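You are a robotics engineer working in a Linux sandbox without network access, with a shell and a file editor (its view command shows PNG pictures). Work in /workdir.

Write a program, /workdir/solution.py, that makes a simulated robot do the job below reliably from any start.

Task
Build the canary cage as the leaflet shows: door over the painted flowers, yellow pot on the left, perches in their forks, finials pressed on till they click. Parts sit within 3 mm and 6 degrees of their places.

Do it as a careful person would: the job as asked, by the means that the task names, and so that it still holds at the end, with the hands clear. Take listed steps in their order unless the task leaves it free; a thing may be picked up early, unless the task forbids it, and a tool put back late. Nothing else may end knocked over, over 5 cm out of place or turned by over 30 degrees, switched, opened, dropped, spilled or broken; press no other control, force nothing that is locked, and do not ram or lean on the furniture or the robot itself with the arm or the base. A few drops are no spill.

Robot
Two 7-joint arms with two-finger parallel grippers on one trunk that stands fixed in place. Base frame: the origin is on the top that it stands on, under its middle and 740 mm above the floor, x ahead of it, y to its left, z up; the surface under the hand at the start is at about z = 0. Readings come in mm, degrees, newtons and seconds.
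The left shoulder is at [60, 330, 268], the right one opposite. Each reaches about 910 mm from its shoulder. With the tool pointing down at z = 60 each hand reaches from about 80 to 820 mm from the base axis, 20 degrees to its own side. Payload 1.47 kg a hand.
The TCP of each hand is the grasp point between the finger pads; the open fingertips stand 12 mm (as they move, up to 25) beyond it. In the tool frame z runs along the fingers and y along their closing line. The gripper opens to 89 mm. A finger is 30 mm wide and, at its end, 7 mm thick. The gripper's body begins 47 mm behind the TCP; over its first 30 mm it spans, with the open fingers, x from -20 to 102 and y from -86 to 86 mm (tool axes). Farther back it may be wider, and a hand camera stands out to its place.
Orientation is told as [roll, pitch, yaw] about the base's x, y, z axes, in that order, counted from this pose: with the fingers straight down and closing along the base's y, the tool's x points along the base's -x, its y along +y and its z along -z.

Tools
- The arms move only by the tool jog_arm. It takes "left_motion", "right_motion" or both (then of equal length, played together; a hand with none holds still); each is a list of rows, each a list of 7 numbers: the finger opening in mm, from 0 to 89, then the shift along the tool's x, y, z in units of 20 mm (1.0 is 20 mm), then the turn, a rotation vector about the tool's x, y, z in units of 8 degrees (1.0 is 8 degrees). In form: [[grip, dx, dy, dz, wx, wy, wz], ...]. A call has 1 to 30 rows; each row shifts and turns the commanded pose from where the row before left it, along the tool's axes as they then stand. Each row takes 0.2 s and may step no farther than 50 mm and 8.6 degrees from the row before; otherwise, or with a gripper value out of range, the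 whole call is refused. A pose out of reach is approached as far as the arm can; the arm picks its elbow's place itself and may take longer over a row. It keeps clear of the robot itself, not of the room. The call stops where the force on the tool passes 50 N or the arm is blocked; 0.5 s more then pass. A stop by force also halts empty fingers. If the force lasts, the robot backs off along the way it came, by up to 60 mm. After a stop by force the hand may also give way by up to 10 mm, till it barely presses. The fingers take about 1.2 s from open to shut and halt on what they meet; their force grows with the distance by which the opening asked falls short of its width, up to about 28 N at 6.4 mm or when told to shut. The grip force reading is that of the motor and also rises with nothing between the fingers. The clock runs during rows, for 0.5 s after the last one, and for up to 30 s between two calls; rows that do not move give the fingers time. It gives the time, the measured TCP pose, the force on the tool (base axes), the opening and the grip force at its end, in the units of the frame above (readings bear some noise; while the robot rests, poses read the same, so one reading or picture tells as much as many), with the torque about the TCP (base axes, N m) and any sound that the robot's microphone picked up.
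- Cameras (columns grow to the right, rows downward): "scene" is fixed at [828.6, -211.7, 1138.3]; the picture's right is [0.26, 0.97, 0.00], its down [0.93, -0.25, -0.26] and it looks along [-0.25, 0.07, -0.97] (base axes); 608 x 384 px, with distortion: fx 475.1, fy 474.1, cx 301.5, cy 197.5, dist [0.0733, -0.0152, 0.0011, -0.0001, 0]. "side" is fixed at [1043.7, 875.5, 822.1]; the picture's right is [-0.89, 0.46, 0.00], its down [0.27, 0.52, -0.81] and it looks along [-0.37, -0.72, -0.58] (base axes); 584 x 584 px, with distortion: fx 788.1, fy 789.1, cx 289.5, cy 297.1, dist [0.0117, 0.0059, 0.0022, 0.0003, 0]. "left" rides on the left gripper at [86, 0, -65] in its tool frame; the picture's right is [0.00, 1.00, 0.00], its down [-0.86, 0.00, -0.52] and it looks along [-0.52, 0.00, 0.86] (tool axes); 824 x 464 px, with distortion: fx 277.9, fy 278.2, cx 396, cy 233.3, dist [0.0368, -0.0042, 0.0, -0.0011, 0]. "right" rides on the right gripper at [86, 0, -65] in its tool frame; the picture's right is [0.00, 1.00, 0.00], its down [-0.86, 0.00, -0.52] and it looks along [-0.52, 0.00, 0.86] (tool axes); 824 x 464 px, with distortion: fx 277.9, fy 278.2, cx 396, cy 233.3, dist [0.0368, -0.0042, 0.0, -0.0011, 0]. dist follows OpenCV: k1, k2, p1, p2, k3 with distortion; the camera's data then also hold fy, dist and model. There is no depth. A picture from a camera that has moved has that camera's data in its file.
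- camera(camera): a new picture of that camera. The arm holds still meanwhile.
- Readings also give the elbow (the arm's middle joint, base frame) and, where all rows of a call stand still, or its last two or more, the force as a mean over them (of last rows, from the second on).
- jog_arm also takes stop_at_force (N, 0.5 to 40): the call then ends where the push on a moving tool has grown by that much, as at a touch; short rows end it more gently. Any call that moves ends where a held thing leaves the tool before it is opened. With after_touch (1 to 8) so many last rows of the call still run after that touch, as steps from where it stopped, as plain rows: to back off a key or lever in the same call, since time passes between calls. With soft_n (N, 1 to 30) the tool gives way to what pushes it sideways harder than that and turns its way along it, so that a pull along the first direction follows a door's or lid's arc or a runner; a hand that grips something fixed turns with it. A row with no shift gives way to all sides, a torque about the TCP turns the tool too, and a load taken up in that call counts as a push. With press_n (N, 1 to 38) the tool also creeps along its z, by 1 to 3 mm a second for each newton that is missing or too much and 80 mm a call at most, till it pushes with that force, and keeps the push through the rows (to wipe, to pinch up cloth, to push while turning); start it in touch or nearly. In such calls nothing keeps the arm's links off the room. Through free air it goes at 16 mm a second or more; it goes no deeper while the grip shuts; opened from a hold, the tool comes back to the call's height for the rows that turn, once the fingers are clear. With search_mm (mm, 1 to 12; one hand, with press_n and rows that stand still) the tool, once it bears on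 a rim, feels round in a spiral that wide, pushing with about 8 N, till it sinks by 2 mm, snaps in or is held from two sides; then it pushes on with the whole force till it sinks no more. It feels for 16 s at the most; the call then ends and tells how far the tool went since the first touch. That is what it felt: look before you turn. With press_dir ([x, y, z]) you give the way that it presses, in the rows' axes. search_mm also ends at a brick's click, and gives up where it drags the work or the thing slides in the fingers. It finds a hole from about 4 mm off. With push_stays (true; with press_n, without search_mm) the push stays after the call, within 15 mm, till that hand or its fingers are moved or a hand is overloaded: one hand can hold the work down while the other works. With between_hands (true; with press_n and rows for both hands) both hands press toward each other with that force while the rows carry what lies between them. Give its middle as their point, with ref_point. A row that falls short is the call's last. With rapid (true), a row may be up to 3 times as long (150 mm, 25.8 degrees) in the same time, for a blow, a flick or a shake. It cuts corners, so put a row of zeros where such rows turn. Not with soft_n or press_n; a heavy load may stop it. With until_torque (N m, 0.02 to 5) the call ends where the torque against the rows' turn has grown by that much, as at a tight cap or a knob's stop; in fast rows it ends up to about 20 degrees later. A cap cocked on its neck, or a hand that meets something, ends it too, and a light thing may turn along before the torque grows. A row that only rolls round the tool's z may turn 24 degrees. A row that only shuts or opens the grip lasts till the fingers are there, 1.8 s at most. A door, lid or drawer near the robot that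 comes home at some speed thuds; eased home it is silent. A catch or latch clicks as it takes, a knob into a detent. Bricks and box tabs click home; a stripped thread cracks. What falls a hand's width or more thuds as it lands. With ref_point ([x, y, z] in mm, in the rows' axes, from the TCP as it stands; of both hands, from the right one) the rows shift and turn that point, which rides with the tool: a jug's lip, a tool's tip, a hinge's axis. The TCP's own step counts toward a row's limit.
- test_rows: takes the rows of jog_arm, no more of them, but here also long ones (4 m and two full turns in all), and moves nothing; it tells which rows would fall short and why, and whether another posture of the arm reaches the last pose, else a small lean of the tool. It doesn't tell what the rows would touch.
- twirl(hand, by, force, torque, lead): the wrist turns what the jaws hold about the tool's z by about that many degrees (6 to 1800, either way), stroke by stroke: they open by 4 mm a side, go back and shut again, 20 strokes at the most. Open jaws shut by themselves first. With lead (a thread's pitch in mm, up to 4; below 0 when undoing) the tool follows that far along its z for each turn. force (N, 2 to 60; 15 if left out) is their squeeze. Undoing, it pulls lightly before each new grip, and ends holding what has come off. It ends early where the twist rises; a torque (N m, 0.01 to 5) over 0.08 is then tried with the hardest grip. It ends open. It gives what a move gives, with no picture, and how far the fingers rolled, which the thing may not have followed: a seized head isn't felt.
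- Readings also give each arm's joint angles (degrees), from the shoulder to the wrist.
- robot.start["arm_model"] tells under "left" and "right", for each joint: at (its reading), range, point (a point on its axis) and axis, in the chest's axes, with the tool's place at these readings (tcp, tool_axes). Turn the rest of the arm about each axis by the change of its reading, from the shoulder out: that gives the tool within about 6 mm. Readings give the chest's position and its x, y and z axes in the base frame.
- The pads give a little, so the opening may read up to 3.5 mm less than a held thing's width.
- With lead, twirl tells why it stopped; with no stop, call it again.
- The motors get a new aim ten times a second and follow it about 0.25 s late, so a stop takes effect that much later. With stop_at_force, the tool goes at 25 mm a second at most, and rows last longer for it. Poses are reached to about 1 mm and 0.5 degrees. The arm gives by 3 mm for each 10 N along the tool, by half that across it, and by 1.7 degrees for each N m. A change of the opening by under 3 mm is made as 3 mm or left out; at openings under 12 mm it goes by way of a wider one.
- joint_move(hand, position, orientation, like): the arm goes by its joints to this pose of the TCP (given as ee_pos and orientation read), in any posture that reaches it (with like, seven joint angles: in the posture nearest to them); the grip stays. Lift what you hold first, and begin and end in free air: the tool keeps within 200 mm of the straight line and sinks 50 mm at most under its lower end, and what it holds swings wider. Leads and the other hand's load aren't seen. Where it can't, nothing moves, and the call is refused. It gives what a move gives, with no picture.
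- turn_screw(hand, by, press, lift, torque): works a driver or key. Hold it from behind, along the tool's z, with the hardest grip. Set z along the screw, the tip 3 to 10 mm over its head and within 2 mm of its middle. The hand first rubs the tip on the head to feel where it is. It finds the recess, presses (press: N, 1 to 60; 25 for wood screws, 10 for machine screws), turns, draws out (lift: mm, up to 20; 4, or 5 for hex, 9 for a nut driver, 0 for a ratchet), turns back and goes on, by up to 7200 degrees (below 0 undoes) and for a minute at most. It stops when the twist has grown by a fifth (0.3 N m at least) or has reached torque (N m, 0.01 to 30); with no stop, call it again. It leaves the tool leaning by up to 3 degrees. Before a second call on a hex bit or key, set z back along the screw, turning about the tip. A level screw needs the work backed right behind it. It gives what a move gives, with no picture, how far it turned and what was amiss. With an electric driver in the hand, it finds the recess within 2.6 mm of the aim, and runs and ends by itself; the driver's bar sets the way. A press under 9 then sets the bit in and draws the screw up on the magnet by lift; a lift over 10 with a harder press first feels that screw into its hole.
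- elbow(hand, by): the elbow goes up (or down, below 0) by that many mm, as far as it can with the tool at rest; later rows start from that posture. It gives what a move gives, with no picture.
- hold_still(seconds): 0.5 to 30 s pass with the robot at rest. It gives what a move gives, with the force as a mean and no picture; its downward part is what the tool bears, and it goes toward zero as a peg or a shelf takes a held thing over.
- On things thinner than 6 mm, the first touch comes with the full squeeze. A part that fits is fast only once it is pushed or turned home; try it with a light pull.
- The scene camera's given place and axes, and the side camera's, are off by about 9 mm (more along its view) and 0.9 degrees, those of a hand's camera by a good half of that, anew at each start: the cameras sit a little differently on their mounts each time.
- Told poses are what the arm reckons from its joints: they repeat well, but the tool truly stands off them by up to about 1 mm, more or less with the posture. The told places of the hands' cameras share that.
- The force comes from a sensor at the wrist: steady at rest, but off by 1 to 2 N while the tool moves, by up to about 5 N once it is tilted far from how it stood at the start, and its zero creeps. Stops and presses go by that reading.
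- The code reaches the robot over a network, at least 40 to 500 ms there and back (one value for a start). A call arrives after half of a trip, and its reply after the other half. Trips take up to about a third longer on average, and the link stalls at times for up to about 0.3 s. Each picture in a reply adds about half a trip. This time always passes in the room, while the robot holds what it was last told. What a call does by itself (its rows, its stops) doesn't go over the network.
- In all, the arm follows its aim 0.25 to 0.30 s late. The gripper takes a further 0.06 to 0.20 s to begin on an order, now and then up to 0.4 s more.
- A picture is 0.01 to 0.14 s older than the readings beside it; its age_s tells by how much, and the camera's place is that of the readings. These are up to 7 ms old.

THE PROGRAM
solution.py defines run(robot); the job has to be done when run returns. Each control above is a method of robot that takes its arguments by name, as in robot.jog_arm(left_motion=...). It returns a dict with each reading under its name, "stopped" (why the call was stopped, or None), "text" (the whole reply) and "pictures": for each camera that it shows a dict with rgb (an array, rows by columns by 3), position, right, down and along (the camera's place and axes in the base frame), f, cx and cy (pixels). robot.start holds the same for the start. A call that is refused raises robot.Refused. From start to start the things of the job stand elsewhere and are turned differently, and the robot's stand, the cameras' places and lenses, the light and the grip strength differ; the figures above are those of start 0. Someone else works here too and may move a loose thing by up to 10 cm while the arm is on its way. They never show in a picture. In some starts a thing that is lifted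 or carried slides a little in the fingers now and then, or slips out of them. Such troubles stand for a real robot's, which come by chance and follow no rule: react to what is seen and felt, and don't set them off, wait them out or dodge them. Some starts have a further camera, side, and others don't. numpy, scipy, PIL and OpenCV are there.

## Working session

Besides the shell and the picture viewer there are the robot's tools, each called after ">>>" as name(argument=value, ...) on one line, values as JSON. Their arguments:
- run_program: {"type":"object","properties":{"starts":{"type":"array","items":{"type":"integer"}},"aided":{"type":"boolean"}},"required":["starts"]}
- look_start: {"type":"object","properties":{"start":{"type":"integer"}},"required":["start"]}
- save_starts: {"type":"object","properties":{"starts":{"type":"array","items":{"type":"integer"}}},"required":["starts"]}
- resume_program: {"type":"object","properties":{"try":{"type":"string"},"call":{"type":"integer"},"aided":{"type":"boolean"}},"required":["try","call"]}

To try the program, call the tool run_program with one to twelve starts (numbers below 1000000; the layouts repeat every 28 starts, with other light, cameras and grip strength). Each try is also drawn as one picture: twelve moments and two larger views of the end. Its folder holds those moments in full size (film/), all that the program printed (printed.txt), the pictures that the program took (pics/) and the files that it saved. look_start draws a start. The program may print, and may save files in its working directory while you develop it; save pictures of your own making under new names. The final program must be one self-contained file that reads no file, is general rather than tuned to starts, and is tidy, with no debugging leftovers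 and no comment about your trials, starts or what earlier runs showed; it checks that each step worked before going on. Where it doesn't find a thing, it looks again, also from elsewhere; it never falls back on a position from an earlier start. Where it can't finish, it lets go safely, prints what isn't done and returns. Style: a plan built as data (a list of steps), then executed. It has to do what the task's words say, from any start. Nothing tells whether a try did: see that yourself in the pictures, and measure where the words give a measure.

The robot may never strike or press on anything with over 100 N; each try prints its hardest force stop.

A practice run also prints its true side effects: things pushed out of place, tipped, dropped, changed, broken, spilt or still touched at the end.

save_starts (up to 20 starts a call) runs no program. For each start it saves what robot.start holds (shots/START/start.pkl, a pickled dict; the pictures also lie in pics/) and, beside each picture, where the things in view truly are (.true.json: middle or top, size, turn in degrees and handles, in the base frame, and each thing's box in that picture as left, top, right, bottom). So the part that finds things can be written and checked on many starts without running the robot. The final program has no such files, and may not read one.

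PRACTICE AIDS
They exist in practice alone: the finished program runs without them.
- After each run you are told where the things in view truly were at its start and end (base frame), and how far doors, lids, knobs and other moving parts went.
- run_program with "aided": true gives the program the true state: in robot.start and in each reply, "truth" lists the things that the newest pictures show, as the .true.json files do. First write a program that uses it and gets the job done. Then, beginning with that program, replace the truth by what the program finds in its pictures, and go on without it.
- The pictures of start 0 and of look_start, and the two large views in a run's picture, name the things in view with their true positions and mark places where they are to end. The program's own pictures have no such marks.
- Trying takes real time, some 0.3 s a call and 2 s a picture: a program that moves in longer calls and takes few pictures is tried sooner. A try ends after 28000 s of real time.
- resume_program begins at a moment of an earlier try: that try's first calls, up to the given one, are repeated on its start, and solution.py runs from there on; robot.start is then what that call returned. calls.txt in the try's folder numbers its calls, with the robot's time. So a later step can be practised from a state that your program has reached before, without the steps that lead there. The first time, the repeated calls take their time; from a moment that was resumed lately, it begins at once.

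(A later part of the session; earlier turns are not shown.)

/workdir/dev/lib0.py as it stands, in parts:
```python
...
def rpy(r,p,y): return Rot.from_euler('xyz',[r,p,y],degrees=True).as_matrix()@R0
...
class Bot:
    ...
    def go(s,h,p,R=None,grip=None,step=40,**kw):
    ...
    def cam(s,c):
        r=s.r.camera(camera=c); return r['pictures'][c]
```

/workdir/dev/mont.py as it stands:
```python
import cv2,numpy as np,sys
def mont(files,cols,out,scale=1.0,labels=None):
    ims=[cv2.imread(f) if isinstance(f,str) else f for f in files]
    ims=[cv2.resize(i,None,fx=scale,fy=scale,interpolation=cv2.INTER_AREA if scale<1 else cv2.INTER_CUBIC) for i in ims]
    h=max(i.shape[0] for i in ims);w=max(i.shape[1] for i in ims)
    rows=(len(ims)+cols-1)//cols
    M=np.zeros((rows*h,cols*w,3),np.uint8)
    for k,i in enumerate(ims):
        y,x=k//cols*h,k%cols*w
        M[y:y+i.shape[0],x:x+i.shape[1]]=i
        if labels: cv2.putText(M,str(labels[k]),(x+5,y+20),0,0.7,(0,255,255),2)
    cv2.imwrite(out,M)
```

>>> run_program(starts=[4], aided=true)

```text
start 4: the program ran to its end; ended at 16 s after 20 calls; force stops 0; side effects: cage leaflet is still touched; picture: runs/004_start4/film.png
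truly, at the start (base frame, mm): cage base middle [590.0, -170.0, 17.0], turned 90.0 degrees; floor tray middle [676.0, -432.0, 23.0], turned 86.0 degrees; cage roof middle [493.0, -468.0, 65.0], turned 86.0 degrees; corner post middle [430.0, 253.0, 106.0], turned 90.0 degrees; corner post middle [485.0, 253.0, 106.0], turned 90.0 degrees; corner post middle [540.0, 253.0, 106.0], turned 90.0 degrees; corner post middle [595.0, 253.0, 106.0], turned 90.0 degrees; door panel middle [570.0, 95.0, 84.0], turned 90.0 degrees; back panel middle [527.0, 95.0, 84.0], turned -90.0 degrees; end panel middle [470.0, 130.0, 84.0], turned 90.0 degrees; end panel middle [422.0, 130.0, 84.0], turned 90.0 degrees; perch middle [625.0, 65.0, 28.0], turned 90.0 degrees; perch middle [668.0, 65.0, 28.0], turned 90.0 degrees; seed pot middle [630.0, 180.0, 29.0], turned 90.0 degrees; water pot middle [667.0, 254.0, 29.0], turned -9.0 degrees; finial middle [748.0, -552.0, 15.0], turned 22.0 degrees
truly, at the end (base frame, mm): cage base middle [590.0, -170.0, 17.0], turned 90.0 degrees; floor tray middle [686.0, -431.0, 23.0], turned 86.0 degrees; cage roof middle [503.0, -466.0, 65.0], turned 86.0 degrees; corner post middle [430.0, 253.0, 106.0], turned 90.0 degrees; corner post middle [485.0, 253.0, 106.0], turned 90.0 degrees; corner post middle [540.0, 253.0, 106.0], turned 90.0 degrees; corner post middle [595.0, 253.0, 106.0], turned 90.0 degrees; door panel middle [570.0, 95.0, 84.0], turned 90.0 degrees; back panel middle [527.0, 95.0, 84.0], turned -90.0 degrees; end panel middle [470.0, 130.0, 84.0], turned 90.0 degrees; end panel middle [422.0, 130.0, 84.0], turned 90.0 degrees; perch middle [625.0, 65.0, 28.0], turned 90.0 degrees; perch middle [668.0, 65.0, 28.0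], turned 90.0 degrees; seed pot middle [630.0, 180.0, 29.0], turned 90.0 degrees; water pot middle [667.0, 254.0, 29.0], turned -9.0 degrees; finial middle [750.0, -552.0, 15.0], turned 20.0 degrees
'left_joint angles', 'left_elbow', 'right_ee_pos', 'right_orientation', 'right_contact_force', 'right_torque', 'right_grip_width', 'right_finger_force', 'right_joint angles', 'right_elbow', "right joints allow a turn about the tool's z of", 'chest position', 'chest axes', 'truth', 'pictures'])
taken dict_keys(['stopped', 'text', 'taken', 'truth', 'pictures'])
right go [ 520. -380.  330.] [ 0.  0. 90.] -> [ 519.7 -378.1  339. ] [-0.8, -1.6, 42.9] j [128.6, -90.2, -38.0, 96.4, -83.8, 140.1, -175.5] F [0.0, 0.7, -0.2] w 88.7 stopped in row 8 (right hand): the arm was blocked (upper arm on something outside); the commanded pose is now the measured one t 4.2 []
right go [ 520. -380.  330.] [  0.   0. 179.] -> [ 518.6 -381.   341.8] [-1.4, -1.6, 42.6] j [129.6, -90.8, -36.4, 96.4, -85.2, 141.8, -175.3] F [0.0, 0.1, -0.1] w 88.7 stopped in row 2 (right hand): the arm was blocked (upper arm on something outside); the commanded pose is now the measured one t 5.3 []
right go [ 450. -400.  230.] [  0. -25. 180.] -> [ 513.2 -382.5  353. ] [-2.0, -1.9, 42.5] j [131.1, -90.7, -33.9, 96.1, -86.0, 144.2, -174.7] F [-0.2, 0.5, -0.6] w 88.7 stopped in row 2 (right hand): the arm was blocked (upper arm on something outside); the commanded pose is now the measured one t 7.2 []
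right go [ 390. -300.  200.] [  0. -25. 180.] -> [ 512.  -382.4  354.6] [-2.3, -1.9, 42.6] j [131.5, -90.9, -33.2, 96.3, -86.6, 144.9, -174.7] F [0.1, 0.0, 0.1] w 88.7 stopped in row 2 (right hand): the arm was blocked (upper arm on something outside); the commanded pose is now the measured one t 8.6 []
right go [ 390. -400.  200.] [  0. -25. 180.] -> [ 511.1 -384.4  355.4] [-2.2, -1.7, 42.9] j [132.8, -91.6, -31.8, 96.0, -87.8, 146.6, -175.0] F [0.2, 0.2, 0.1] w 88.7 None t 9.9 []
right go [ 390. -500.  200.] [  0. -25. 180.] -> [ 511.3 -384.1  355. ] [-2.3, -1.8, 43.3] j [132.7, -91.7, -31.8, 96.2, -87.8, 146.5, -175.4] F [0.1, 0.3, -0.2] w 88.7 None t 11.2 []
right go [ 400. -500.  130.] [  0. -25. 180.] -> [ 511.3 -384.1  354.9] [-2.3, -1.8, 43.3] j [132.7, -91.7, -31.8, 96.2, -87.8, 146.5, -175.4] F [0.0, 0.2, -0.1] w 88.7 None t 12.7 []
right go [ 400. -400.  130.] [  0. -25. 180.] -> [ 511.3 -384.1  354.9] [-2.3, -1.8, 43.3] j [132.7, -91.7, -31.8, 96.2, -87.8, 146.5, -175.4] F [0.1, 0.4, -0.2] w 88.7 None t 14.1 []
right go [ 400. -300.  130.] [  0. -25. 180.] -> [ 509.8 -382.8  354.2] [-2.2, -2.0, 43.8] j [132.6, -92.0, -31.7, 96.7, -87.4, 146.3, -175.4] F [0.0, 0.2, 0.2] w 88.7 None t 15.4 []
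```

```bash
cd /workdir; ls -R runs/004_start4; head -c 3500 runs/004_start4/printed.txt; cat runs/004_start4/calls.txt | head -30
```

```text
runs/004_start4:
calls.txt
film
film.png
pics
printed.txt
solution.py

runs/004_start4/film:
00_0s.png
01_0s.png
02_5s.png
03_5s.png
04_5s.png
05_5s.png
06_11s.png
07_11s.png
08_11s.png
09_11s.png
10_16s.png
11_16s.png

runs/004_start4/pics:
000_left.json
000_left.png
000_right.json
000_right.png
000_scene.json
000_scene.png
000_side.json
000_side.png
002_right.json
002_right.png
006_right.json
006_right.png
008_right.json
008_right.png
010_right.json
010_right.png
012_right.json
012_right.png
015_right.json
015_right.png
017_right.json
017_right.png
019_right.json
019_right.png
021_right.json
021_right.png
022_side.json
022_side.png
/workdir/runs/004_start4 ['.link', 'solution.py', 'printed.txt', 'pics']
right go [ 520. -380.  330.] [0. 0. 0.] -> [ 520.2 -380.   330.3] [0.1, 0.2, 0.0] j [88.8, -31.1, -75.1, 101.8, -29.9, 87.5, -162.4] F [0.1, 0.7, 0.2] w 88.7 None t 1.7 []
time: 1.7
left_ee_pos: [389.6, 557.1, 299.3]
left_orientation: [0.0, 0.0, 0.0]
left_contact_force: [-0.1, 0.0, 0.0]
left_torque: [0.0, -0.01, 0.0]
left_grip_width: 88.7
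left_finger_force: 0.1
left_joint angles: [-33.3, -15.3, -1.1, 121.0, -0.3, 74.3, 145.7]
left_elbow: [36.9, 316.0, 565.1]
right_ee_pos: [520.2, -380.0, 330.3]
right_orientation: [0.1, 0.2, 0.0]
right_contact_force: [0.1, 0.7, 0.2]
right_torque: [-0.12, 0.02, 0.0]
right_grip_width: 88.7
right_finger_force: 0.1
right_joint angles: [88.8, -31.1, -75.1, 101.8, -29.9, 87.5, -162.4]
right_elbow: [108.0, -471.0, 526.1]
right joints allow a turn about the tool's z of: [360.0, -40.0]
chest position: [0.1, 0.1, 267.9]
chest axes: [[1.0, 0.0, 0.0], [0.0, 1.0, 0.0], [0.0, 0.0, 1.0]]
dict_keys(['stopped', 'text', 'time', 'left_ee_pos', 'left_orientation', 'left_contact_force', 'left_torque', 'left_grip_width', 'left_finger_force', 'left_joint angles', 'left_elbow', 'right_ee_pos', 'right_orientation', 'right_contact_force', 'right_torque', 'right_grip_width', 'right_finger_force', 'right_joint angles', 'right_elbow', "right joints allow a turn about the tool's z of", 'chest position', 'chest axes', 'truth', 'pictures'])
taken dict_keys(['stopped', 'text', 'taken', 'truth', 'pictures'])
right go [ 520. -380.  330.] [ 0.  0. 90.] -> [ 519.7 -378.1  339. ] [-0.8, -1.6, 42.9] j [128.6, -90.2, -38.0, 96.4, -83.8, 140.1, -175.5] F [0.0, 0.7, -0.2] w 88.7 stopped in row 8 (right hand): the arm was blocked (upper arm on something outside); the commanded pose is now the measured one t 4.2 []
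right go [ 520. -380.  330.] [  0.   0. 179.] -> [ 518.6 -381.   341.8] [-1.4, -1.6, 42.6] j [129.6, -90.8, -36.4, 96.4, -85.2, 141.8, -175.3] F [0.0, 0.1, -0.1] w 88.7 stopped in row 2 (right hand): the arm was blocked (upper arm on something outside); the commanded pose is now the measured one t 5.3 []
right go [ 450. -400.  230.] [  0. -25. 180.] -> [ 513.2 -382.5  353. ] [-2.0, -1.9, 42.5] j [131.1, -90.7, -33.9, 96.1, -86.0, 144.2, -174.7] F [-0.2, 0.5, -0.6] w 88.7 stopped in row 2 (right hand): the arm was blocked (upper arm on something outside); the commanded pose is now the measured one t 7.2 []
right go [ 390. -300.  200.] [  0. -25. 180.] -> [ 512.  -382.4  354.6] [-2.3, -1.9, 42.6] j [131.5, -90.9, -33.2, 96.3, -86.6, 144.9, -174.7] F [0.1, 0.0, 0.1] w 88.7 stopped in row 2 (right hand): the arm was blocked (upper arm on something outside); the commanded pose is now the measured one t 8.6 []
right go [ 390. -400.  200.] [  0. -25. 180.] -> [ 511.1 -384.4  355.4] [-2.2, -1.7, 42.9] j [132.8, -91.6, -31.8, 96.0, -87.8, 146.6, -175.0] F [0.2, 0.2, 0.1] w 88.7 None t 9.9 []
right go [ 390. -500.  200.] [  0. -25. 180.] -> [ 511.3 -384.1  355. ] [-2.3, -1.8, 43.3] j [132.7, -91.7, -31.8, 96.2, -87.8, 146.5, -175.4] F [0.1, 0.3, -0.2] w 88.7 None t 11.2 []
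right go [ 400. -500.  130.] [  0. -25. 180.] -> [ 511.3 -384.1  354.9] [-2.3, -1.8, 43.3] j [132.7, -91.7, -31.8, 96.2, -87.8, 146.5, -175.4] F [0.0, 0.2, -0.1] w 88.7 None t 12.7 []
right go [ 400. -400.  130.] [  0. -25. 180.] -> [ 511.3 -384.1  354.9] [-2.3, -1.8, 43.3] j [132.7, -91.7, -31.8, 96.2, -87.8, 146.5, -175.4] F [0.1, 0.4, -0.2] w 88.7 None t 14.1 []
right go [ 400. -300.  130.] [  0. -25. 11 1.7 s jog_arm
2 1.9 s camera
3 4.2 s jog_arm
4 5.3 s jog_arm
5 5.5 s camera
6 7.2 s jog_arm
7 7.4 s camera
8 8.6 s jog_arm
9 8.8 s camera
10 9.9 s jog_arm
11 10.2 s camera
12 11.2 s jog_arm
13 11.5 s camera
14 12.7 s jog_arm
15 12.9 s camera
16 14.1 s jog_arm
17 14.3 s camera
18 15.4 s jog_arm
19 15.7 s camera
20 16.0 s camera
```

View /workdir/runs/004_start4/film.png

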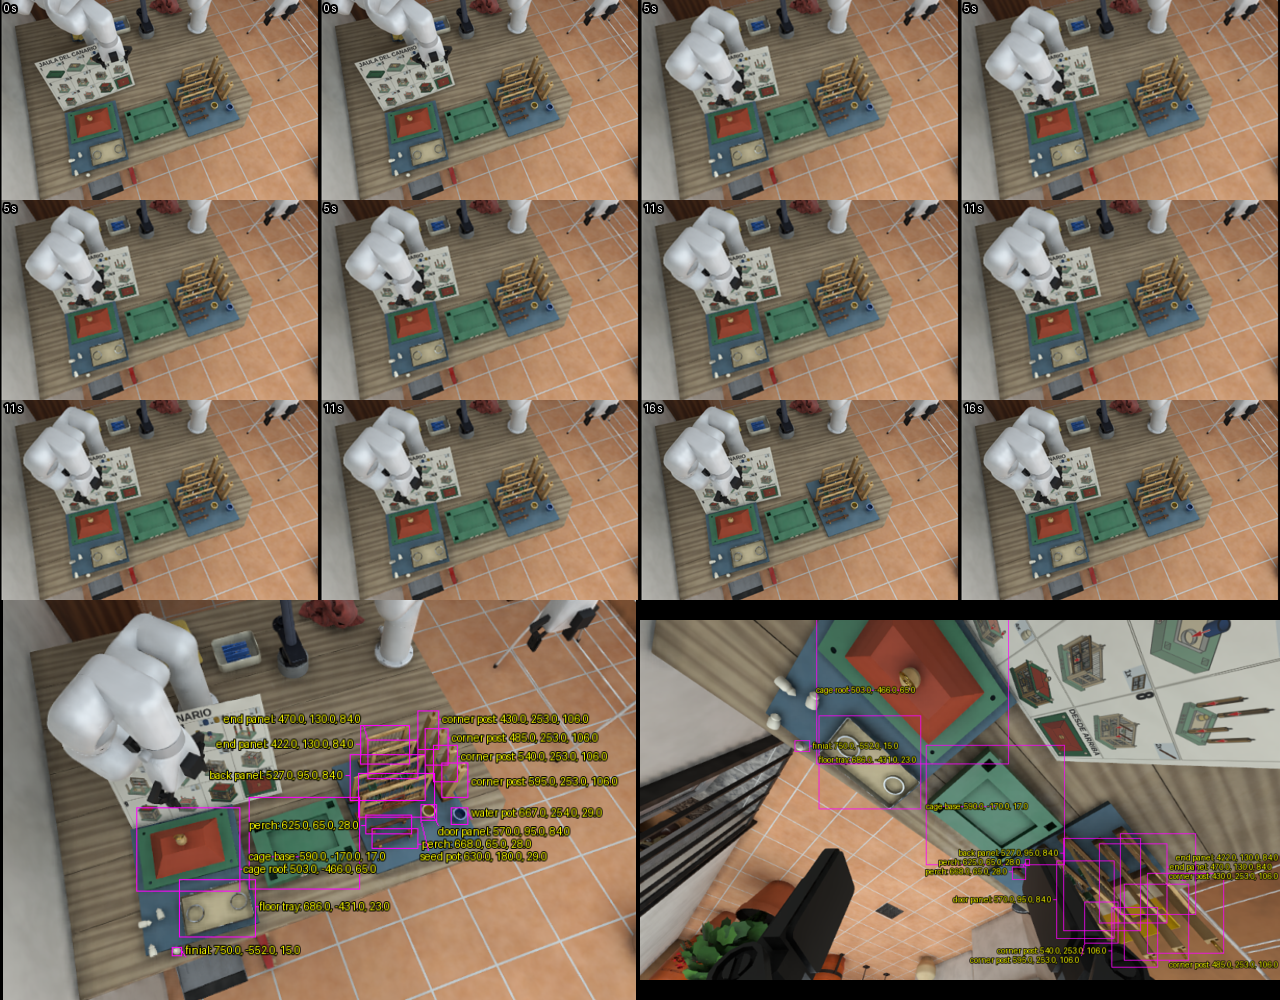

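```bash
cd /workdir; cat >> dev/lib0.py <<'E'
class Kin:
    def __init__(s,m,chest=np.array([0,0,268.])):
        s.at=np.array(m['at']);s.rng=np.array(m['range']);s.pt=np.array(m['point'])+chest;s.ax=np.array(m['axis'],float)
        s.ax/=np.linalg.norm(s.ax,axis=1)[:,None]
        s.tcp=np.array(m['tcp'])+chest; s.R=Rot.from_matrix(np.array(m['tool_axes']).T).as_matrix()
    def fk(s,q):
        R=np.eye(3);t=np.zeros(3);P=[];A=[]
        Rs=Rot.from_rotvec(s.ax*(np.array(q)-s.at)[:,None],degrees=True).as_matrix()
        for i in range(7):
            P.append(R@s.pt[i]+t);A.append(R@s.ax[i])
            t=t+R@(s.pt[i]-Rs[i]@s.pt[i]);R=R@Rs[i]
        return R@s.tcp+t,R@s.R,np.array(P),np.array(A)
    def ik(s,p,R,q0,j3=0.,it=60):
        q=np.array(q0,float)
        for _ in range(it):
            pp,RR,P,A=s.fk(q)
            e=np.r_[p-pp,200*Rot.from_matrix(R@RR.T).as_rotvec()]
            J=np.vstack([np.cross(A,pp-P).T,200*A.T])
            Jp=J.T@np.linalg.inv(J@J.T+100*np.eye(6))
            n=np.zeros(7);n[2]=np.radians(j3-q[2])*.5
            d=Jp@e+(np.eye(7)-Jp@J)@n
            d*=min(1,.4/max(np.abs(d).max(),1e-9))
            q+=np.degrees(d)
            q[6]=(q[6]+180)%360-180
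            q[:6]=np.clip(q[:6],s.rng[:6,0],s.rng[:6,1])
            if np.abs(d).max()<1e-4: break
        return q,np.linalg.norm(e)
E
cat > dev/t1.py <<'E'
exec(open('/workdir/dev/lib0.py').read())
np.set_printoptions(precision=1,suppress=True,linewidth=200)
st=pickle.load(open('/workdir/shots/4/start.pkl','rb'))
for h in('left','right'):
    k=Kin(st['arm_model'][h])
    print(h,k.fk(np.zeros(7)))
k=Kin(st['arm_model']['right'])
print(k.fk([88.8, -31.1, -75.1, 101.8, -29.9, 87.5, -162.4])[0])
for p,R in [([520,-380,330],rpy(0,0,180)),([400,-400,130],rpy(0,-25,180)),([400,-400,130],rpy(0,25,180)),([750,-560,20],rpy(0,0,180))]:
    print(k.ik(np.array(p),R,[0,0,0,60,0,60,0]),R[:,2])
k=Kin(st['arm_model']['left'])
for p,R in [([520,80,330],rpy(0,0,180)),([690,-270,200],rpy(0,0,180)),([690,-270,40],rpy(0,0,180)),([740,-270,200],rpy(0,0,180)),([90,193,200],rpy(0,0,180))]:
    print(k.ik(np.array(p),R,[0,0,0,120,0,60,0]),R[:,2])
E
python3 dev/t1.py
```

```text
left (array([ -41.2,  330. , 1150.3]), array([[-1., -0., -0.],
       [ 0., -1., -0.],
       [-0., -0.,  1.]]), array([[  60. ,  330. ,  268. ],
       [  60. ,  330. ,  268. ],
       [  60.1,  330. ,  561. ],
       [ 112.5,  330. ,  561. ],
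       [  35. ,  330. ,  903.5],
       [  35. ,  330. ,  903.5],
       [ -41.1,  330. , 1000.5]]), array([[ 0.,  0., -1.],
       [-0.,  1.,  0.],
       [ 0., -0., -1.],
       [-0.,  1.,  0.],
       [ 0.,  0., -1.],
       [ 0.,  1.,  0.],
       [ 0.,  0., -1.]]))
right (array([ -40.9, -330. , 1150.3]), array([[-1., -0.,  0.],
       [ 0., -1., -0.],
       [ 0., -0.,  1.]]), array([[  60. , -330. ,  268. ],
       [  60. , -330. ,  268. ],
       [  60. , -330. ,  561. ],
       [ 112.6, -330. ,  561. ],
       [  35.1, -330. ,  903.5],
       [  35.1, -330. ,  903.5],
       [ -40.9, -330. , 1000.5]]), array([[ 0.,  0.,  1.],
       [-0.,  1.,  0.],
       [ 0.,  0.,  1.],
       [ 0.,  1., -0.],
       [ 0., -0.,  1.],
       [ 0.,  1.,  0.],
       [ 0., -0.,  1.]]))
[ 520.6 -380.5  330.6]
(array([ -6.2,  -3.3,  -0. , 103.8,   0. ,  79.4,  -6.2]), np.float64(3.873741109284403e-05)) [ 0.  0. -1.]
(array([ -9.1,   4.2,  -0. , 127.6,  -4. ,  72.9,  -7.1]), np.float64(3.856488210050096e-05)) [-0.4  0.  -0.9]
(array([-10.6, -27.8,  -0. , 170.6,  19.8,  13.3, -29. ]), np.float64(0.00037021642769949033)) [ 0.4 -0.  -0.9]
(array([-18.4,  80. ,  -0. ,  22.9,   0. ,  76.8, -18.4]), np.float64(1.582523851771324)) [ 0.  0. -1.]
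(array([28.5,  8.9,  0. , 89.3, -0. , 81.8, 28.5]), np.float64(1.9911244302863526e-05)) [ 0.  0. -1.]
(array([43.6, 58.1,  0.1, 40.6, -0.1, 72.8, 43.7]), np.float64(133.60601738657084)) [ 0.  0. -1.]
(array([43.6, 83. , -0.1, 15.8,  0.1, 75.3, 43.6]), np.float64(126.56649572743217)) [ 0.  0. -1.]
(array([41.3, 60.4,  0.4, 37.3, -0.4, 74.1, 41.6]), np.float64(169.652133844503)) [ 0.  0. -1.]
(array([ 77.3, -79.7,   0.2, 170.2,   0.2,  89.5,  77.4]), np.float64(0.001640226382509577)) [ 0.  0. -1.]
```

```bash
cd /workdir; cat dev/lib0.py > solution.py; cat >> solution.py <<'E'
def run(robot):
    b=Bot(robot)
    K={h:Kin(robot.start['arm_model'][h]) for h in('left','right')}
    def jm(h,p,R):
        q,e=K[h].ik(np.array(p,float),R,[0,0,0,100,0,70,0])
        print('plan',q.round(1),round(e,1))
        b.jm(h,p,R,like=[float(v) for v in q])
    b.go('right',[480,-300,380],rpy(0,0,0))
    jm('right',[520,-380,380],rpy(0,0,180))
    b.cam('right')
    b.go('right',[480,-400,250],rpy(0,-25,180))
    b.cam('right')
    for y in (-300,-400,-500):
        b.go('right',[370,y,210],rpy(0,-25,180)); b.cam('right')
    for y in (-500,-400,-300):
        b.go('right',[400,y,135],rpy(0,-25,180)); b.cam('right')
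    b.go('right',[450,-300,250],rpy(0,0,180)); b.cam('right')
    b.go('right',[540,-170,150],rpy(0,0,180)); b.cam('right')
    b.go('right',[640,-170,80],rpy(0,0,180)); b.cam('right')
    b.go('right',[640,-170,200],rpy(0,0,180))
    b.go('right',[640,-430,200],rpy(0,0,180)); b.cam('right')
    b.go('right',[660,-430,70],rpy(0,0,180)); b.cam('right')
    b.go('right',[690,-560,60],rpy(0,0,180)); b.cam('right')
    b.go('right',[640,-470,160],rpy(0,0,180))
    b.go('right',[500,-470,160],rpy(0,0,180)); b.cam('right')
    b.go('right',[500,-470,300],rpy(0,0,180))
    b.go('left',[450,400,380],rpy(0,0,0))
    jm('left',[520,250,350],rpy(0,0,180));b.cam('left')
    b.go('left',[560,250,230],rpy(0,0,180)); b.cam('left')
    b.go('left',[560,95,230],rpy(0,0,180)); b.cam('left')
    b.go('left',[650,95,230],rpy(0,0,180)); b.cam('left')
    b.go('left',[670,95,100],rpy(0,0,180)); b.cam('left')
    b.go('left',[670,250,100],rpy(0,0,180)); b.cam('left')
    b.go('left',[670,250,250],rpy(0,0,180))
    b.go('left',[510,330,250],rpy(0,0,-90)); b.cam('left')
    b.go('left',[510,340,130],rpy(0,0,-90)); b.cam('left')
    b.go('left',[510,340,260],rpy(0,0,-90))
    b.go('left',[510,253,240],rpy(0,0,-90)); b.cam('left')
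    b.go('left',[510,200,240],rpy(0,0,-90)); b.cam('left')
    b.cam('side')
E
```

```text
(no output)
```

>>> run_program(starts=[4], aided=true)

```text
start 4: the program ran to its end; ended at 72 s after 58 calls; force stops 0; side effects: none; picture: runs/005_start4/film.png
truly, at the start (base frame, mm): cage base middle [590.0, -170.0, 17.0], turned 90.0 degrees; floor tray middle [676.0, -432.0, 23.0], turned 86.0 degrees; cage roof middle [493.0, -468.0, 65.0], turned 86.0 degrees; corner post middle [430.0, 253.0, 106.0], turned 90.0 degrees; corner post middle [485.0, 253.0, 106.0], turned 90.0 degrees; corner post middle [540.0, 253.0, 106.0], turned 90.0 degrees; corner post middle [595.0, 253.0, 106.0], turned 90.0 degrees; door panel middle [570.0, 95.0, 84.0], turned 90.0 degrees; back panel middle [527.0, 95.0, 84.0], turned -90.0 degrees; end panel middle [470.0, 130.0, 84.0], turned 90.0 degrees; end panel middle [422.0, 130.0, 84.0], turned 90.0 degrees; perch middle [625.0, 65.0, 28.0], turned 90.0 degrees; perch middle [668.0, 65.0, 28.0], turned 90.0 degrees; seed pot middle [630.0, 180.0, 29.0], turned 90.0 degrees; water pot middle [667.0, 254.0, 29.0], turned -9.0 degrees; finial middle [748.0, -552.0, 15.0], turned 22.0 degrees
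truly, at the end (base frame, mm): cage base middle [590.0, -170.0, 17.0], turned 90.0 degrees; floor tray middle [676.0, -432.0, 23.0], turned 86.0 degrees; cage roof middle [493.0, -468.0, 65.0], turned 86.0 degrees; corner post middle [430.0, 253.0, 106.0], turned 90.0 degrees; corner post middle [485.0, 253.0, 106.0], turned 90.0 degrees; corner post middle [540.0, 253.0, 106.0], turned 90.0 degrees; corner post middle [595.0, 253.0, 106.0], turned 90.0 degrees; door panel middle [570.0, 95.0, 84.0], turned 90.0 degrees; back panel middle [527.0, 95.0, 84.0], turned -90.0 degrees; end panel middle [470.0, 130.0, 84.0], turned 90.0 degrees; end panel middle [422.0, 130.0, 84.0], turned 90.0 degrees; perch middle [625.0, 65.0, 28.0], turned 90.0 degrees; perch middle [668.0, 65.0, 28.0], turned 90.0 degrees; seed pot middle [630.0, 180.0, 29.0], turned 90.0 degrees; water pot middle [667.0, 254.0, 29.0], turned -9.0 degrees; finial middle [748.0, -552.0, 15.0], turned 22.0 degrees
   0. 180.] -> [ 500.5 -469.5  161. ] [0.4, 0.1, -179.6] j [-16.7, 3.1, -0.7, 125.0, -0.5, 51.7, -17.5] F [0.1, 0.2, -0.1] w 88.7 None t 41.3 []
right go [ 500. -470.  300.] [  0.   0. 180.] -> [ 499.1 -470.   299.3] [-0.1, 0.1, 179.9] j [-16.5, -3.6, -1.1, 109.2, 0.0, 74.3, -17.6] F [-0.1, 0.2, -0.4] w 88.7 None t 43.3 []
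left go [450. 400. 380.] [0. 0. 0.] -> [449.7 399.7 380.2] [0.1, 0.1, 0.0] j [-25.5, -15.6, 12.8, 107.6, 3.3, 87.6, 166.7] F [-0.1, -0.1, 0.1] w 88.7 None t 45.0 []
plan [ 9.9 -2.2  0.  99.4 -0.  82.8  9.9] 0.0
left jm [520.1, 250.1, 349.6] [-0.1, -0.2, -179.9] j [3.4, -2.0, 6.3, 99.2, 0.2, 83.0, 9.8] None t 49.1
left go [560. 250. 230.] [  0.   0. 180.] -> [560.4 249.8 231.2] [0.1, 0.1, -179.8] j [3.3, 6.9, 6.0, 108.2, -0.7, 64.9, 9.8] F [0.0, -0.2, 0.5] w 88.7 None t 51.0 []
left go [560.  95. 230.] [  0.   0. 180.] -> [559.1  94.9 229.6] [0.0, 0.1, 180.0] j [19.7, 15.7, 6.3, 96.9, -1.9, 67.4, 26.5] F [0.0, -0.6, 0.1] w 88.7 None t 53.1 []
left go [650.  95. 230.] [  0.   0. 180.] -> [650.3  95.  230.4] [0.1, 0.0, 179.9] j [18.4, 34.2, 5.1, 69.3, -2.8, 76.5, 23.1] F [-0.1, -0.5, 0.2] w 88.7 None t 54.9 []
left go [670.  95. 100.] [  0.   0. 180.] -> [669.5  94.5  98.5] [0.0, 0.1, 179.9] j [18.1, 43.6, 4.4, 75.6, -3.5, 60.8, 22.9] F [-0.2, -0.1, -0.1] w 88.7 None t 57.1 []
left go [670. 250. 100.] [  0.   0. 180.] -> [670.4 249.2 100.8] [0.1, -0.2, 179.8] j [5.4, 35.7, 2.7, 88.3, -1.8, 56.2, 8.3] F [-0.3, -0.5, 0.1] w 88.7 None t 59.1 []
left go [670. 250. 250.] [  0.   0. 180.] -> [669.5 250.5 249.2] [-0.1, 0.0, 179.9] j [5.5, 28.9, 2.8, 74.3, -1.4, 76.8, 8.1] F [0.1, -0.1, -0.7] w 88.7 None t 61.1 []
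left go [510. 330. 250.] [  0.   0. -90.] -> [509.9 329.8 250.3] [0.1, -0.3, -89.8] j [6.8, -4.7, -6.7, 118.4, -0.3, 66.1, 90.4] F [-0.1, 0.0, 0.0] w 88.7 None t 64.3 []
left go [510. 340. 130.] [  0.   0. -90.] -> [510.2 340.8 131.1] [0.1, 0.3, -90.1] j [5.8, 3.9, -7.2, 129.6, 0.3, 46.5, 88.4] F [0.2, -0.2, 0.4] w 88.7 None t 66.2 []
left go [510. 340. 260.] [  0.   0. -90.] -> [509.9 339.7 259.8] [-0.2, 0.0, -89.6] j [5.8, -4.7, -6.7, 116.9, -0.6, 68.0, 89.6] F [-0.1, -0.1, -0.2] w 88.7 None t 68.2 []
left go [510. 253. 240.] [  0.   0. -90.] -> [510.2 252.7 240. ] [0.1, 0.0, -90.1] j [10.6, -2.9, -0.8, 118.3, -0.1, 64.5, 99.7] F [-0.3, -0.2, 0.1] w 88.7 None t 69.6 []
left go [510. 200. 240.] [  0.   0. -90.] -> [510.4 200.4 239.9] [0.2, 0.0, -90.1] j [13.5, -0.7, 2.6, 115.8, 0.0, 64.7, 106.0] F [-0.1, -0.3, 0.0] w 88.7 None t 71.2 []
```

```bash
cd /workdir; ls runs/005_start4/pics/*.png | tr '\n' ' '; cat runs/005_start4/printed.txt | cut -c1-170; python3 -c "
import sys,glob;sys.path.insert(0,'dev')
from mont import *
f=sorted(glob.glob('runs/005_start4/pics/0*_right.png'))[1:]
mont(f[:8],2,'v/m1.png',1,[x[-13:] for x in f[:8]])
"
```

```text
runs/005_start4/pics/000_left.png runs/005_start4/pics/000_right.png runs/005_start4/pics/000_scene.png runs/005_start4/pics/000_side.png runs/005_start4/pics/004_right.png runs/005_start4/pics/006_right.png runs/005_start4/pics/008_right.png runs/005_start4/pics/011_right.png runs/005_start4/pics/013_right.png runs/005_start4/pics/015_right.png runs/005_start4/pics/018_right.png runs/005_start4/pics/020_right.png runs/005_start4/pics/022_right.png runs/005_start4/pics/025_right.png runs/005_start4/pics/027_right.png runs/005_start4/pics/031_right.png runs/005_start4/pics/034_right.png runs/005_start4/pics/036_right.png runs/005_start4/pics/040_right.png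 runs/005_start4/pics/045_left.png runs/005_start4/pics/047_left.png runs/005_start4/pics/049_left.png runs/005_start4/pics/052_left.png runs/005_start4/pics/054_left.png runs/005_start4/pics/056_left.png runs/005_start4/pics/060_left.png runs/005_start4/pics/063_left.png runs/005_start4/pics/066_left.png runs/005_start4/pics/068_left.png runs/005_start4/pics/070_side.png right go [ 480. -300.  380.] [0. 0. 0.] -> [ 479.6 -300.   380.7] [0.0, 0.0, 0.0] j [83.7, -28.3, -60.0, 101.7, -24.2, 93.1, -154.5] F [-0.4, 0.6, 0.1] w 88.7 None t 1.5 
plan [-6.2 -2.2 -0.  94.4  0.  87.8 -6.2] 0.0
right jm [520.2, -379.8, 379.0] [0.1, 0.1, 179.8] j [0.8, -2.3, -6.7, 94.7, -0.3, 87.5, -5.7] None t 5.3
right go [ 480. -400.  250.] [  0. -25. 180.] -> [ 479.4 -400.1  251.7] [-0.2, -25.1, -179.6] j [-6.0, 11.7, -1.7, 97.1, -3.0, 96.0, -7.8] F [0.2, 0.1, 0.6] w 88.7 None t
right go [ 370. -300.  210.] [  0. -25. 180.] -> [ 369.6 -299.9  209.1] [0.2, -24.9, 179.9] j [0.2, -8.4, 3.9, 127.8, 2.1, 85.5, 3.4] F [0.2, 0.3, 0.2] w 88.7 None t 9.2 
right go [ 370. -400.  210.] [  0. -25. 180.] -> [ 370.4 -400.3  209.8] [-0.2, -25.1, 179.8] j [-6.2, -7.2, -3.5, 126.5, -4.2, 85.6, -8.1] F [-0.1, 0.1, -0.1] w 88.7 None
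right go [ 370. -500.  210.] [  0. -25. 180.] -> [ 370.9 -500.1  210.6] [0.0, -25.0, 180.0] j [-12.1, -2.1, -10.2, 121.0, -9.6, 84.5, -19.3] F [0.1, 0.3, 0.3] w 88.7 None
right go [ 400. -500.  135.] [  0. -25. 180.] -> [ 399.6 -499.7  134.4] [0.1, -25.2, 180.0] j [-11.8, 8.5, -9.8, 121.8, -8.0, 73.5, -17.9] F [-0.2, 0.3, 0.4] w 88.7 None 
right go [ 400. -400.  135.] [  0. -25. 180.] -> [ 399.5 -399.8  135.5] [0.2, -25.1, -180.0] j [-5.2, 3.7, -3.9, 127.3, -3.9, 73.9, -7.3] F [0.0, -0.2, 0.1] w 88.7 None t
right go [ 400. -300.  135.] [  0. -25. 180.] -> [ 399.8 -299.9  135.7] [-0.2, -24.8, -179.9] j [1.5, 2.7, 2.4, 128.4, 1.7, 73.7, 3.0] F [0.0, 0.4, 0.4] w 88.7 None t 18.
right go [ 450. -300.  250.] [  0.   0. 180.] -> [ 449.6 -300.3  250.1] [0.0, 0.2, 179.9] j [1.5, -16.1, 2.6, 129.8, 0.8, 66.0, 3.8] F [-0.4, -0.2, -0.4] w 88.7 None t 20
right go [ 540. -170.  150.] [  0.   0. 180.] -> [ 539.6 -170.3  149.5] [-0.1, 0.0, 180.0] j [8.5, 12.0, 10.4, 115.8, -2.6, 52.5, 20.3] F [0.0, 0.1, 0.0] w 88.7 None t 22
right go [ 640. -170.   80.] [  0.   0. 180.] -> [ 640.  -169.4   80.4] [-0.1, 0.0, -180.0] j [8.8, 34.8, 8.0, 93.9, -5.8, 51.7, 19.0] F [0.1, 0.3, 0.1] w 88.7 None t 25.
right go [ 640. -170.  200.] [  0.   0. 180.] -> [ 641.  -169.7  199.4] [-0.1, -0.1, -180.0] j [8.7, 27.4, 8.7, 85.1, -4.2, 67.8, 18.0] F [0.1, -0.1, 0.0] w 88.7 None t 2
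right go [ 640. -430.  200.] [  0.   0. 180.] -> [ 640.6 -428.8  201.9] [0.4, -0.1, -179.8] j [-10.7, 24.2, 1.5, 89.3, -1.1, 66.5, -9.1] F [-0.2, 0.1, 0.0] w 88.7 None t 
right go [ 660. -430.   70.] [  0.   0. 180.] -> [ 660.5 -430.9   69.6] [-0.1, 0.0, -179.9] j [-10.7, 36.9, 1.4, 92.0, -0.9, 51.2, -9.2] F [0.1, 0.6, -0.2] w 88.7 None t 
right go [ 690. -560.   60.] [  0.   0. 180.] -> [ 689.6 -560.    60.4] [-0.2, 0.0, 179.9] j [-20.2, 50.6, 0.0, 69.7, 0.2, 59.8, -20.1] F [0.2, 0.3, 0.1] w 88.7 None t 36
right go [ 640. -470.  160.] [  0.   0. 180.] -> [ 640.2 -470.   158.6] [-0.1, 0.0, 179.8] j [-14.3, 27.9, 0.9, 90.9, -0.3, 61.2, -13.2] F [-0.2, 0.0, 0.2] w 88.7 None t 
right go [ 500. -470.  160.] [  0.   0. 180.] -> [ 500.5 -469.5  161. ] [0.4, 0.1, -179.6] j [-16.7, 3.1, -0.7, 125.0, -0.5, 51.7, -17.5] F [0.1, 0.2, -0.1] w 88.7 None t
right go [ 500. -470.  300.] [  0.   0. 180.] -> [ 499.1 -470.   299.3] [-0.1, 0.1, 179.9] j [-16.5, -3.6, -1.1, 109.2, 0.0, 74.3, -17.6] F [-0.1, 0.2, -0.4] w 88.7 None 
left go [450. 400. 380.] [0. 0. 0.] -> [449.7 399.7 380.2] [0.1, 0.1, 0.0] j [-25.5, -15.6, 12.8, 107.6, 3.3, 87.6, 166.7] F [-0.1, -0.1, 0.1] w 88.7 None t 45.0 []
plan [ 9.9 -2.2  0.  99.4 -0.  82.8  9.9] 0.0
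left jm [520.1, 250.1, 349.6] [-0.1, -0.2, -179.9] j [3.4, -2.0, 6.3, 99.2, 0.2, 83.0, 9.8] None t 49.1
left go [560. 250. 230.] [  0.   0. 180.] -> [560.4 249.8 231.2] [0.1, 0.1, -179.8] j [3.3, 6.9, 6.0, 108.2, -0.7, 64.9, 9.8] F [0.0, -0.2, 0.5] w 88.7 None t 51.0 []
left go [560.  95. 230.] [  0.   0. 180.] -> [559.1  94.9 229.6] [0.0, 0.1, 180.0] j [19.7, 15.7, 6.3, 96.9, -1.9, 67.4, 26.5] F [0.0, -0.6, 0.1] w 88.7 None t 53.1 []
left go [650.  95. 230.] [  0.   0. 180.] -> [650.3  95.  230.4] [0.1, 0.0, 179.9] j [18.4, 34.2, 5.1, 69.3, -2.8, 76.5, 23.1] F [-0.1, -0.5, 0.2] w 88.7 None t 54.9 []
left go [670.  95. 100.] [  0.   0. 180.] -> [669.5  94.5  98.5] [0.0, 0.1, 179.9] j [18.1, 43.6, 4.4, 75.6, -3.5, 60.8, 22.9] F [-0.2, -0.1, -0.1] w 88.7 None t 57.1 []
left go [670. 250. 100.] [  0.   0. 180.] -> [670.4 249.2 100.8] [0.1, -0.2, 179.8] j [5.4, 35.7, 2.7, 88.3, -1.8, 56.2, 8.3] F [-0.3, -0.5, 0.1] w 88.7 None t 59.1 []
left go [670. 250. 250.] [  0.   0. 180.] -> [669.5 250.5 249.2] [-0.1, 0.0, 179.9] j [5.5, 28.9, 2.8, 74.3, -1.4, 76.8, 8.1] F [0.1, -0.1, -0.7] w 88.7 None t 61.1 []
left go [510. 330. 250.] [  0.   0. -90.] -> [509.9 329.8 250.3] [0.1, -0.3, -89.8] j [6.8, -4.7, -6.7, 118.4, -0.3, 66.1, 90.4] F [-0.1, 0.0, 0.0] w 88.7 None t 64.3 []
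left go [510. 340. 130.] [  0.   0. -90.] -> [510.2 340.8 131.1] [0.1, 0.3, -90.1] j [5.8, 3.9, -7.2, 129.6, 0.3, 46.5, 88.4] F [0.2, -0.2, 0.4] w 88.7 None t 66.2 []
left go [510. 340. 260.] [  0.   0. -90.] -> [509.9 339.7 259.8] [-0.2, 0.0, -89.6] j [5.8, -4.7, -6.7, 116.9, -0.6, 68.0, 89.6] F [-0.1, -0.1, -0.2] w 88.7 None t 68.2 [
left go [510. 253. 240.] [  0.   0. -90.] -> [510.2 252.7 240. ] [0.1, 0.0, -90.1] j [10.6, -2.9, -0.8, 118.3, -0.1, 64.5, 99.7] F [-0.3, -0.2, 0.1] w 88.7 None t 69.6 []
left go [510. 200. 240.] [  0.   0. -90.] -> [510.4 200.4 239.9] [0.2, 0.0, -90.1] j [13.5, -0.7, 2.6, 115.8, 0.0, 64.7, 106.0] F [-0.1, -0.3, 0.0] w 88.7 None t 71.2 []
```

View /workdir/v/m1.png

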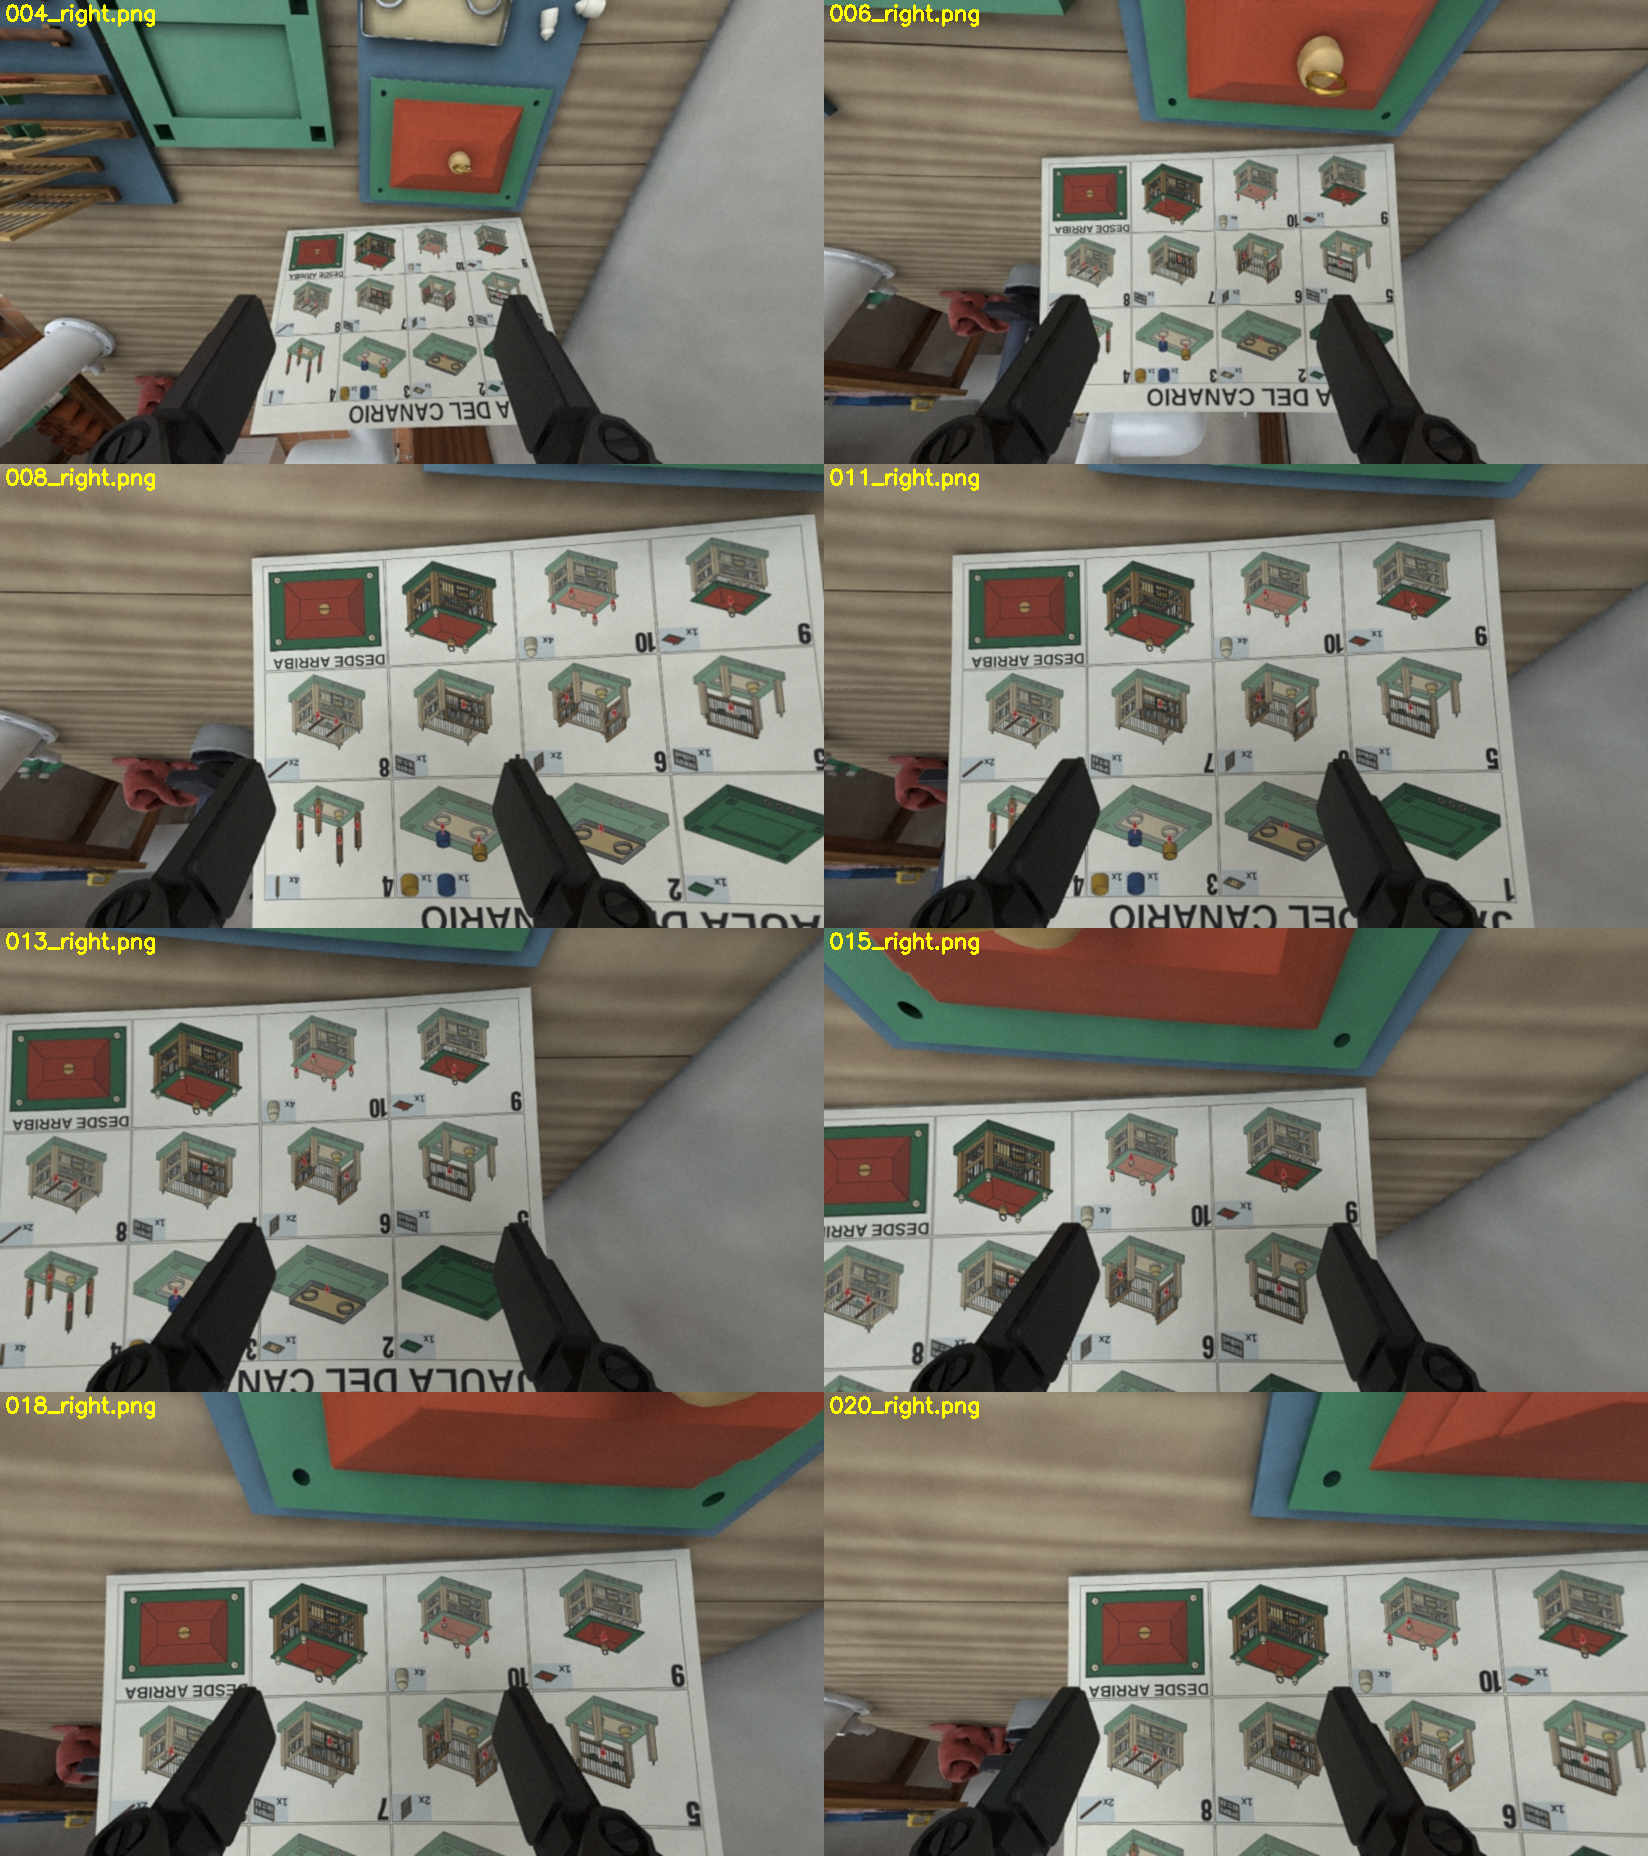

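```bash
cd /workdir; python3 -c "
import cv2
i=cv2.imread('runs/005_start4/pics/011_right.png')[::-1,::-1][0:420,140:710]
cv2.imwrite('v/a.png',cv2.resize(i,None,fx=3,fy=3,interpolation=cv2.INTER_CUBIC))
import sys,glob;sys.path.insert(0,'dev')
from mont import *
f=sorted(glob.glob('runs/005_start4/pics/0*_right.png'))[1:]
mont(f[9:],2,'v/m1.png',1,[x[-13:] for x in f[9:]])
f=sorted(glob.glob('runs/005_start4/pics/0*_left.png'))[1:]
mont(f,2,'v/m2.png',1,[x[-13:] for x in f])
"
```

```text
(no output)
```

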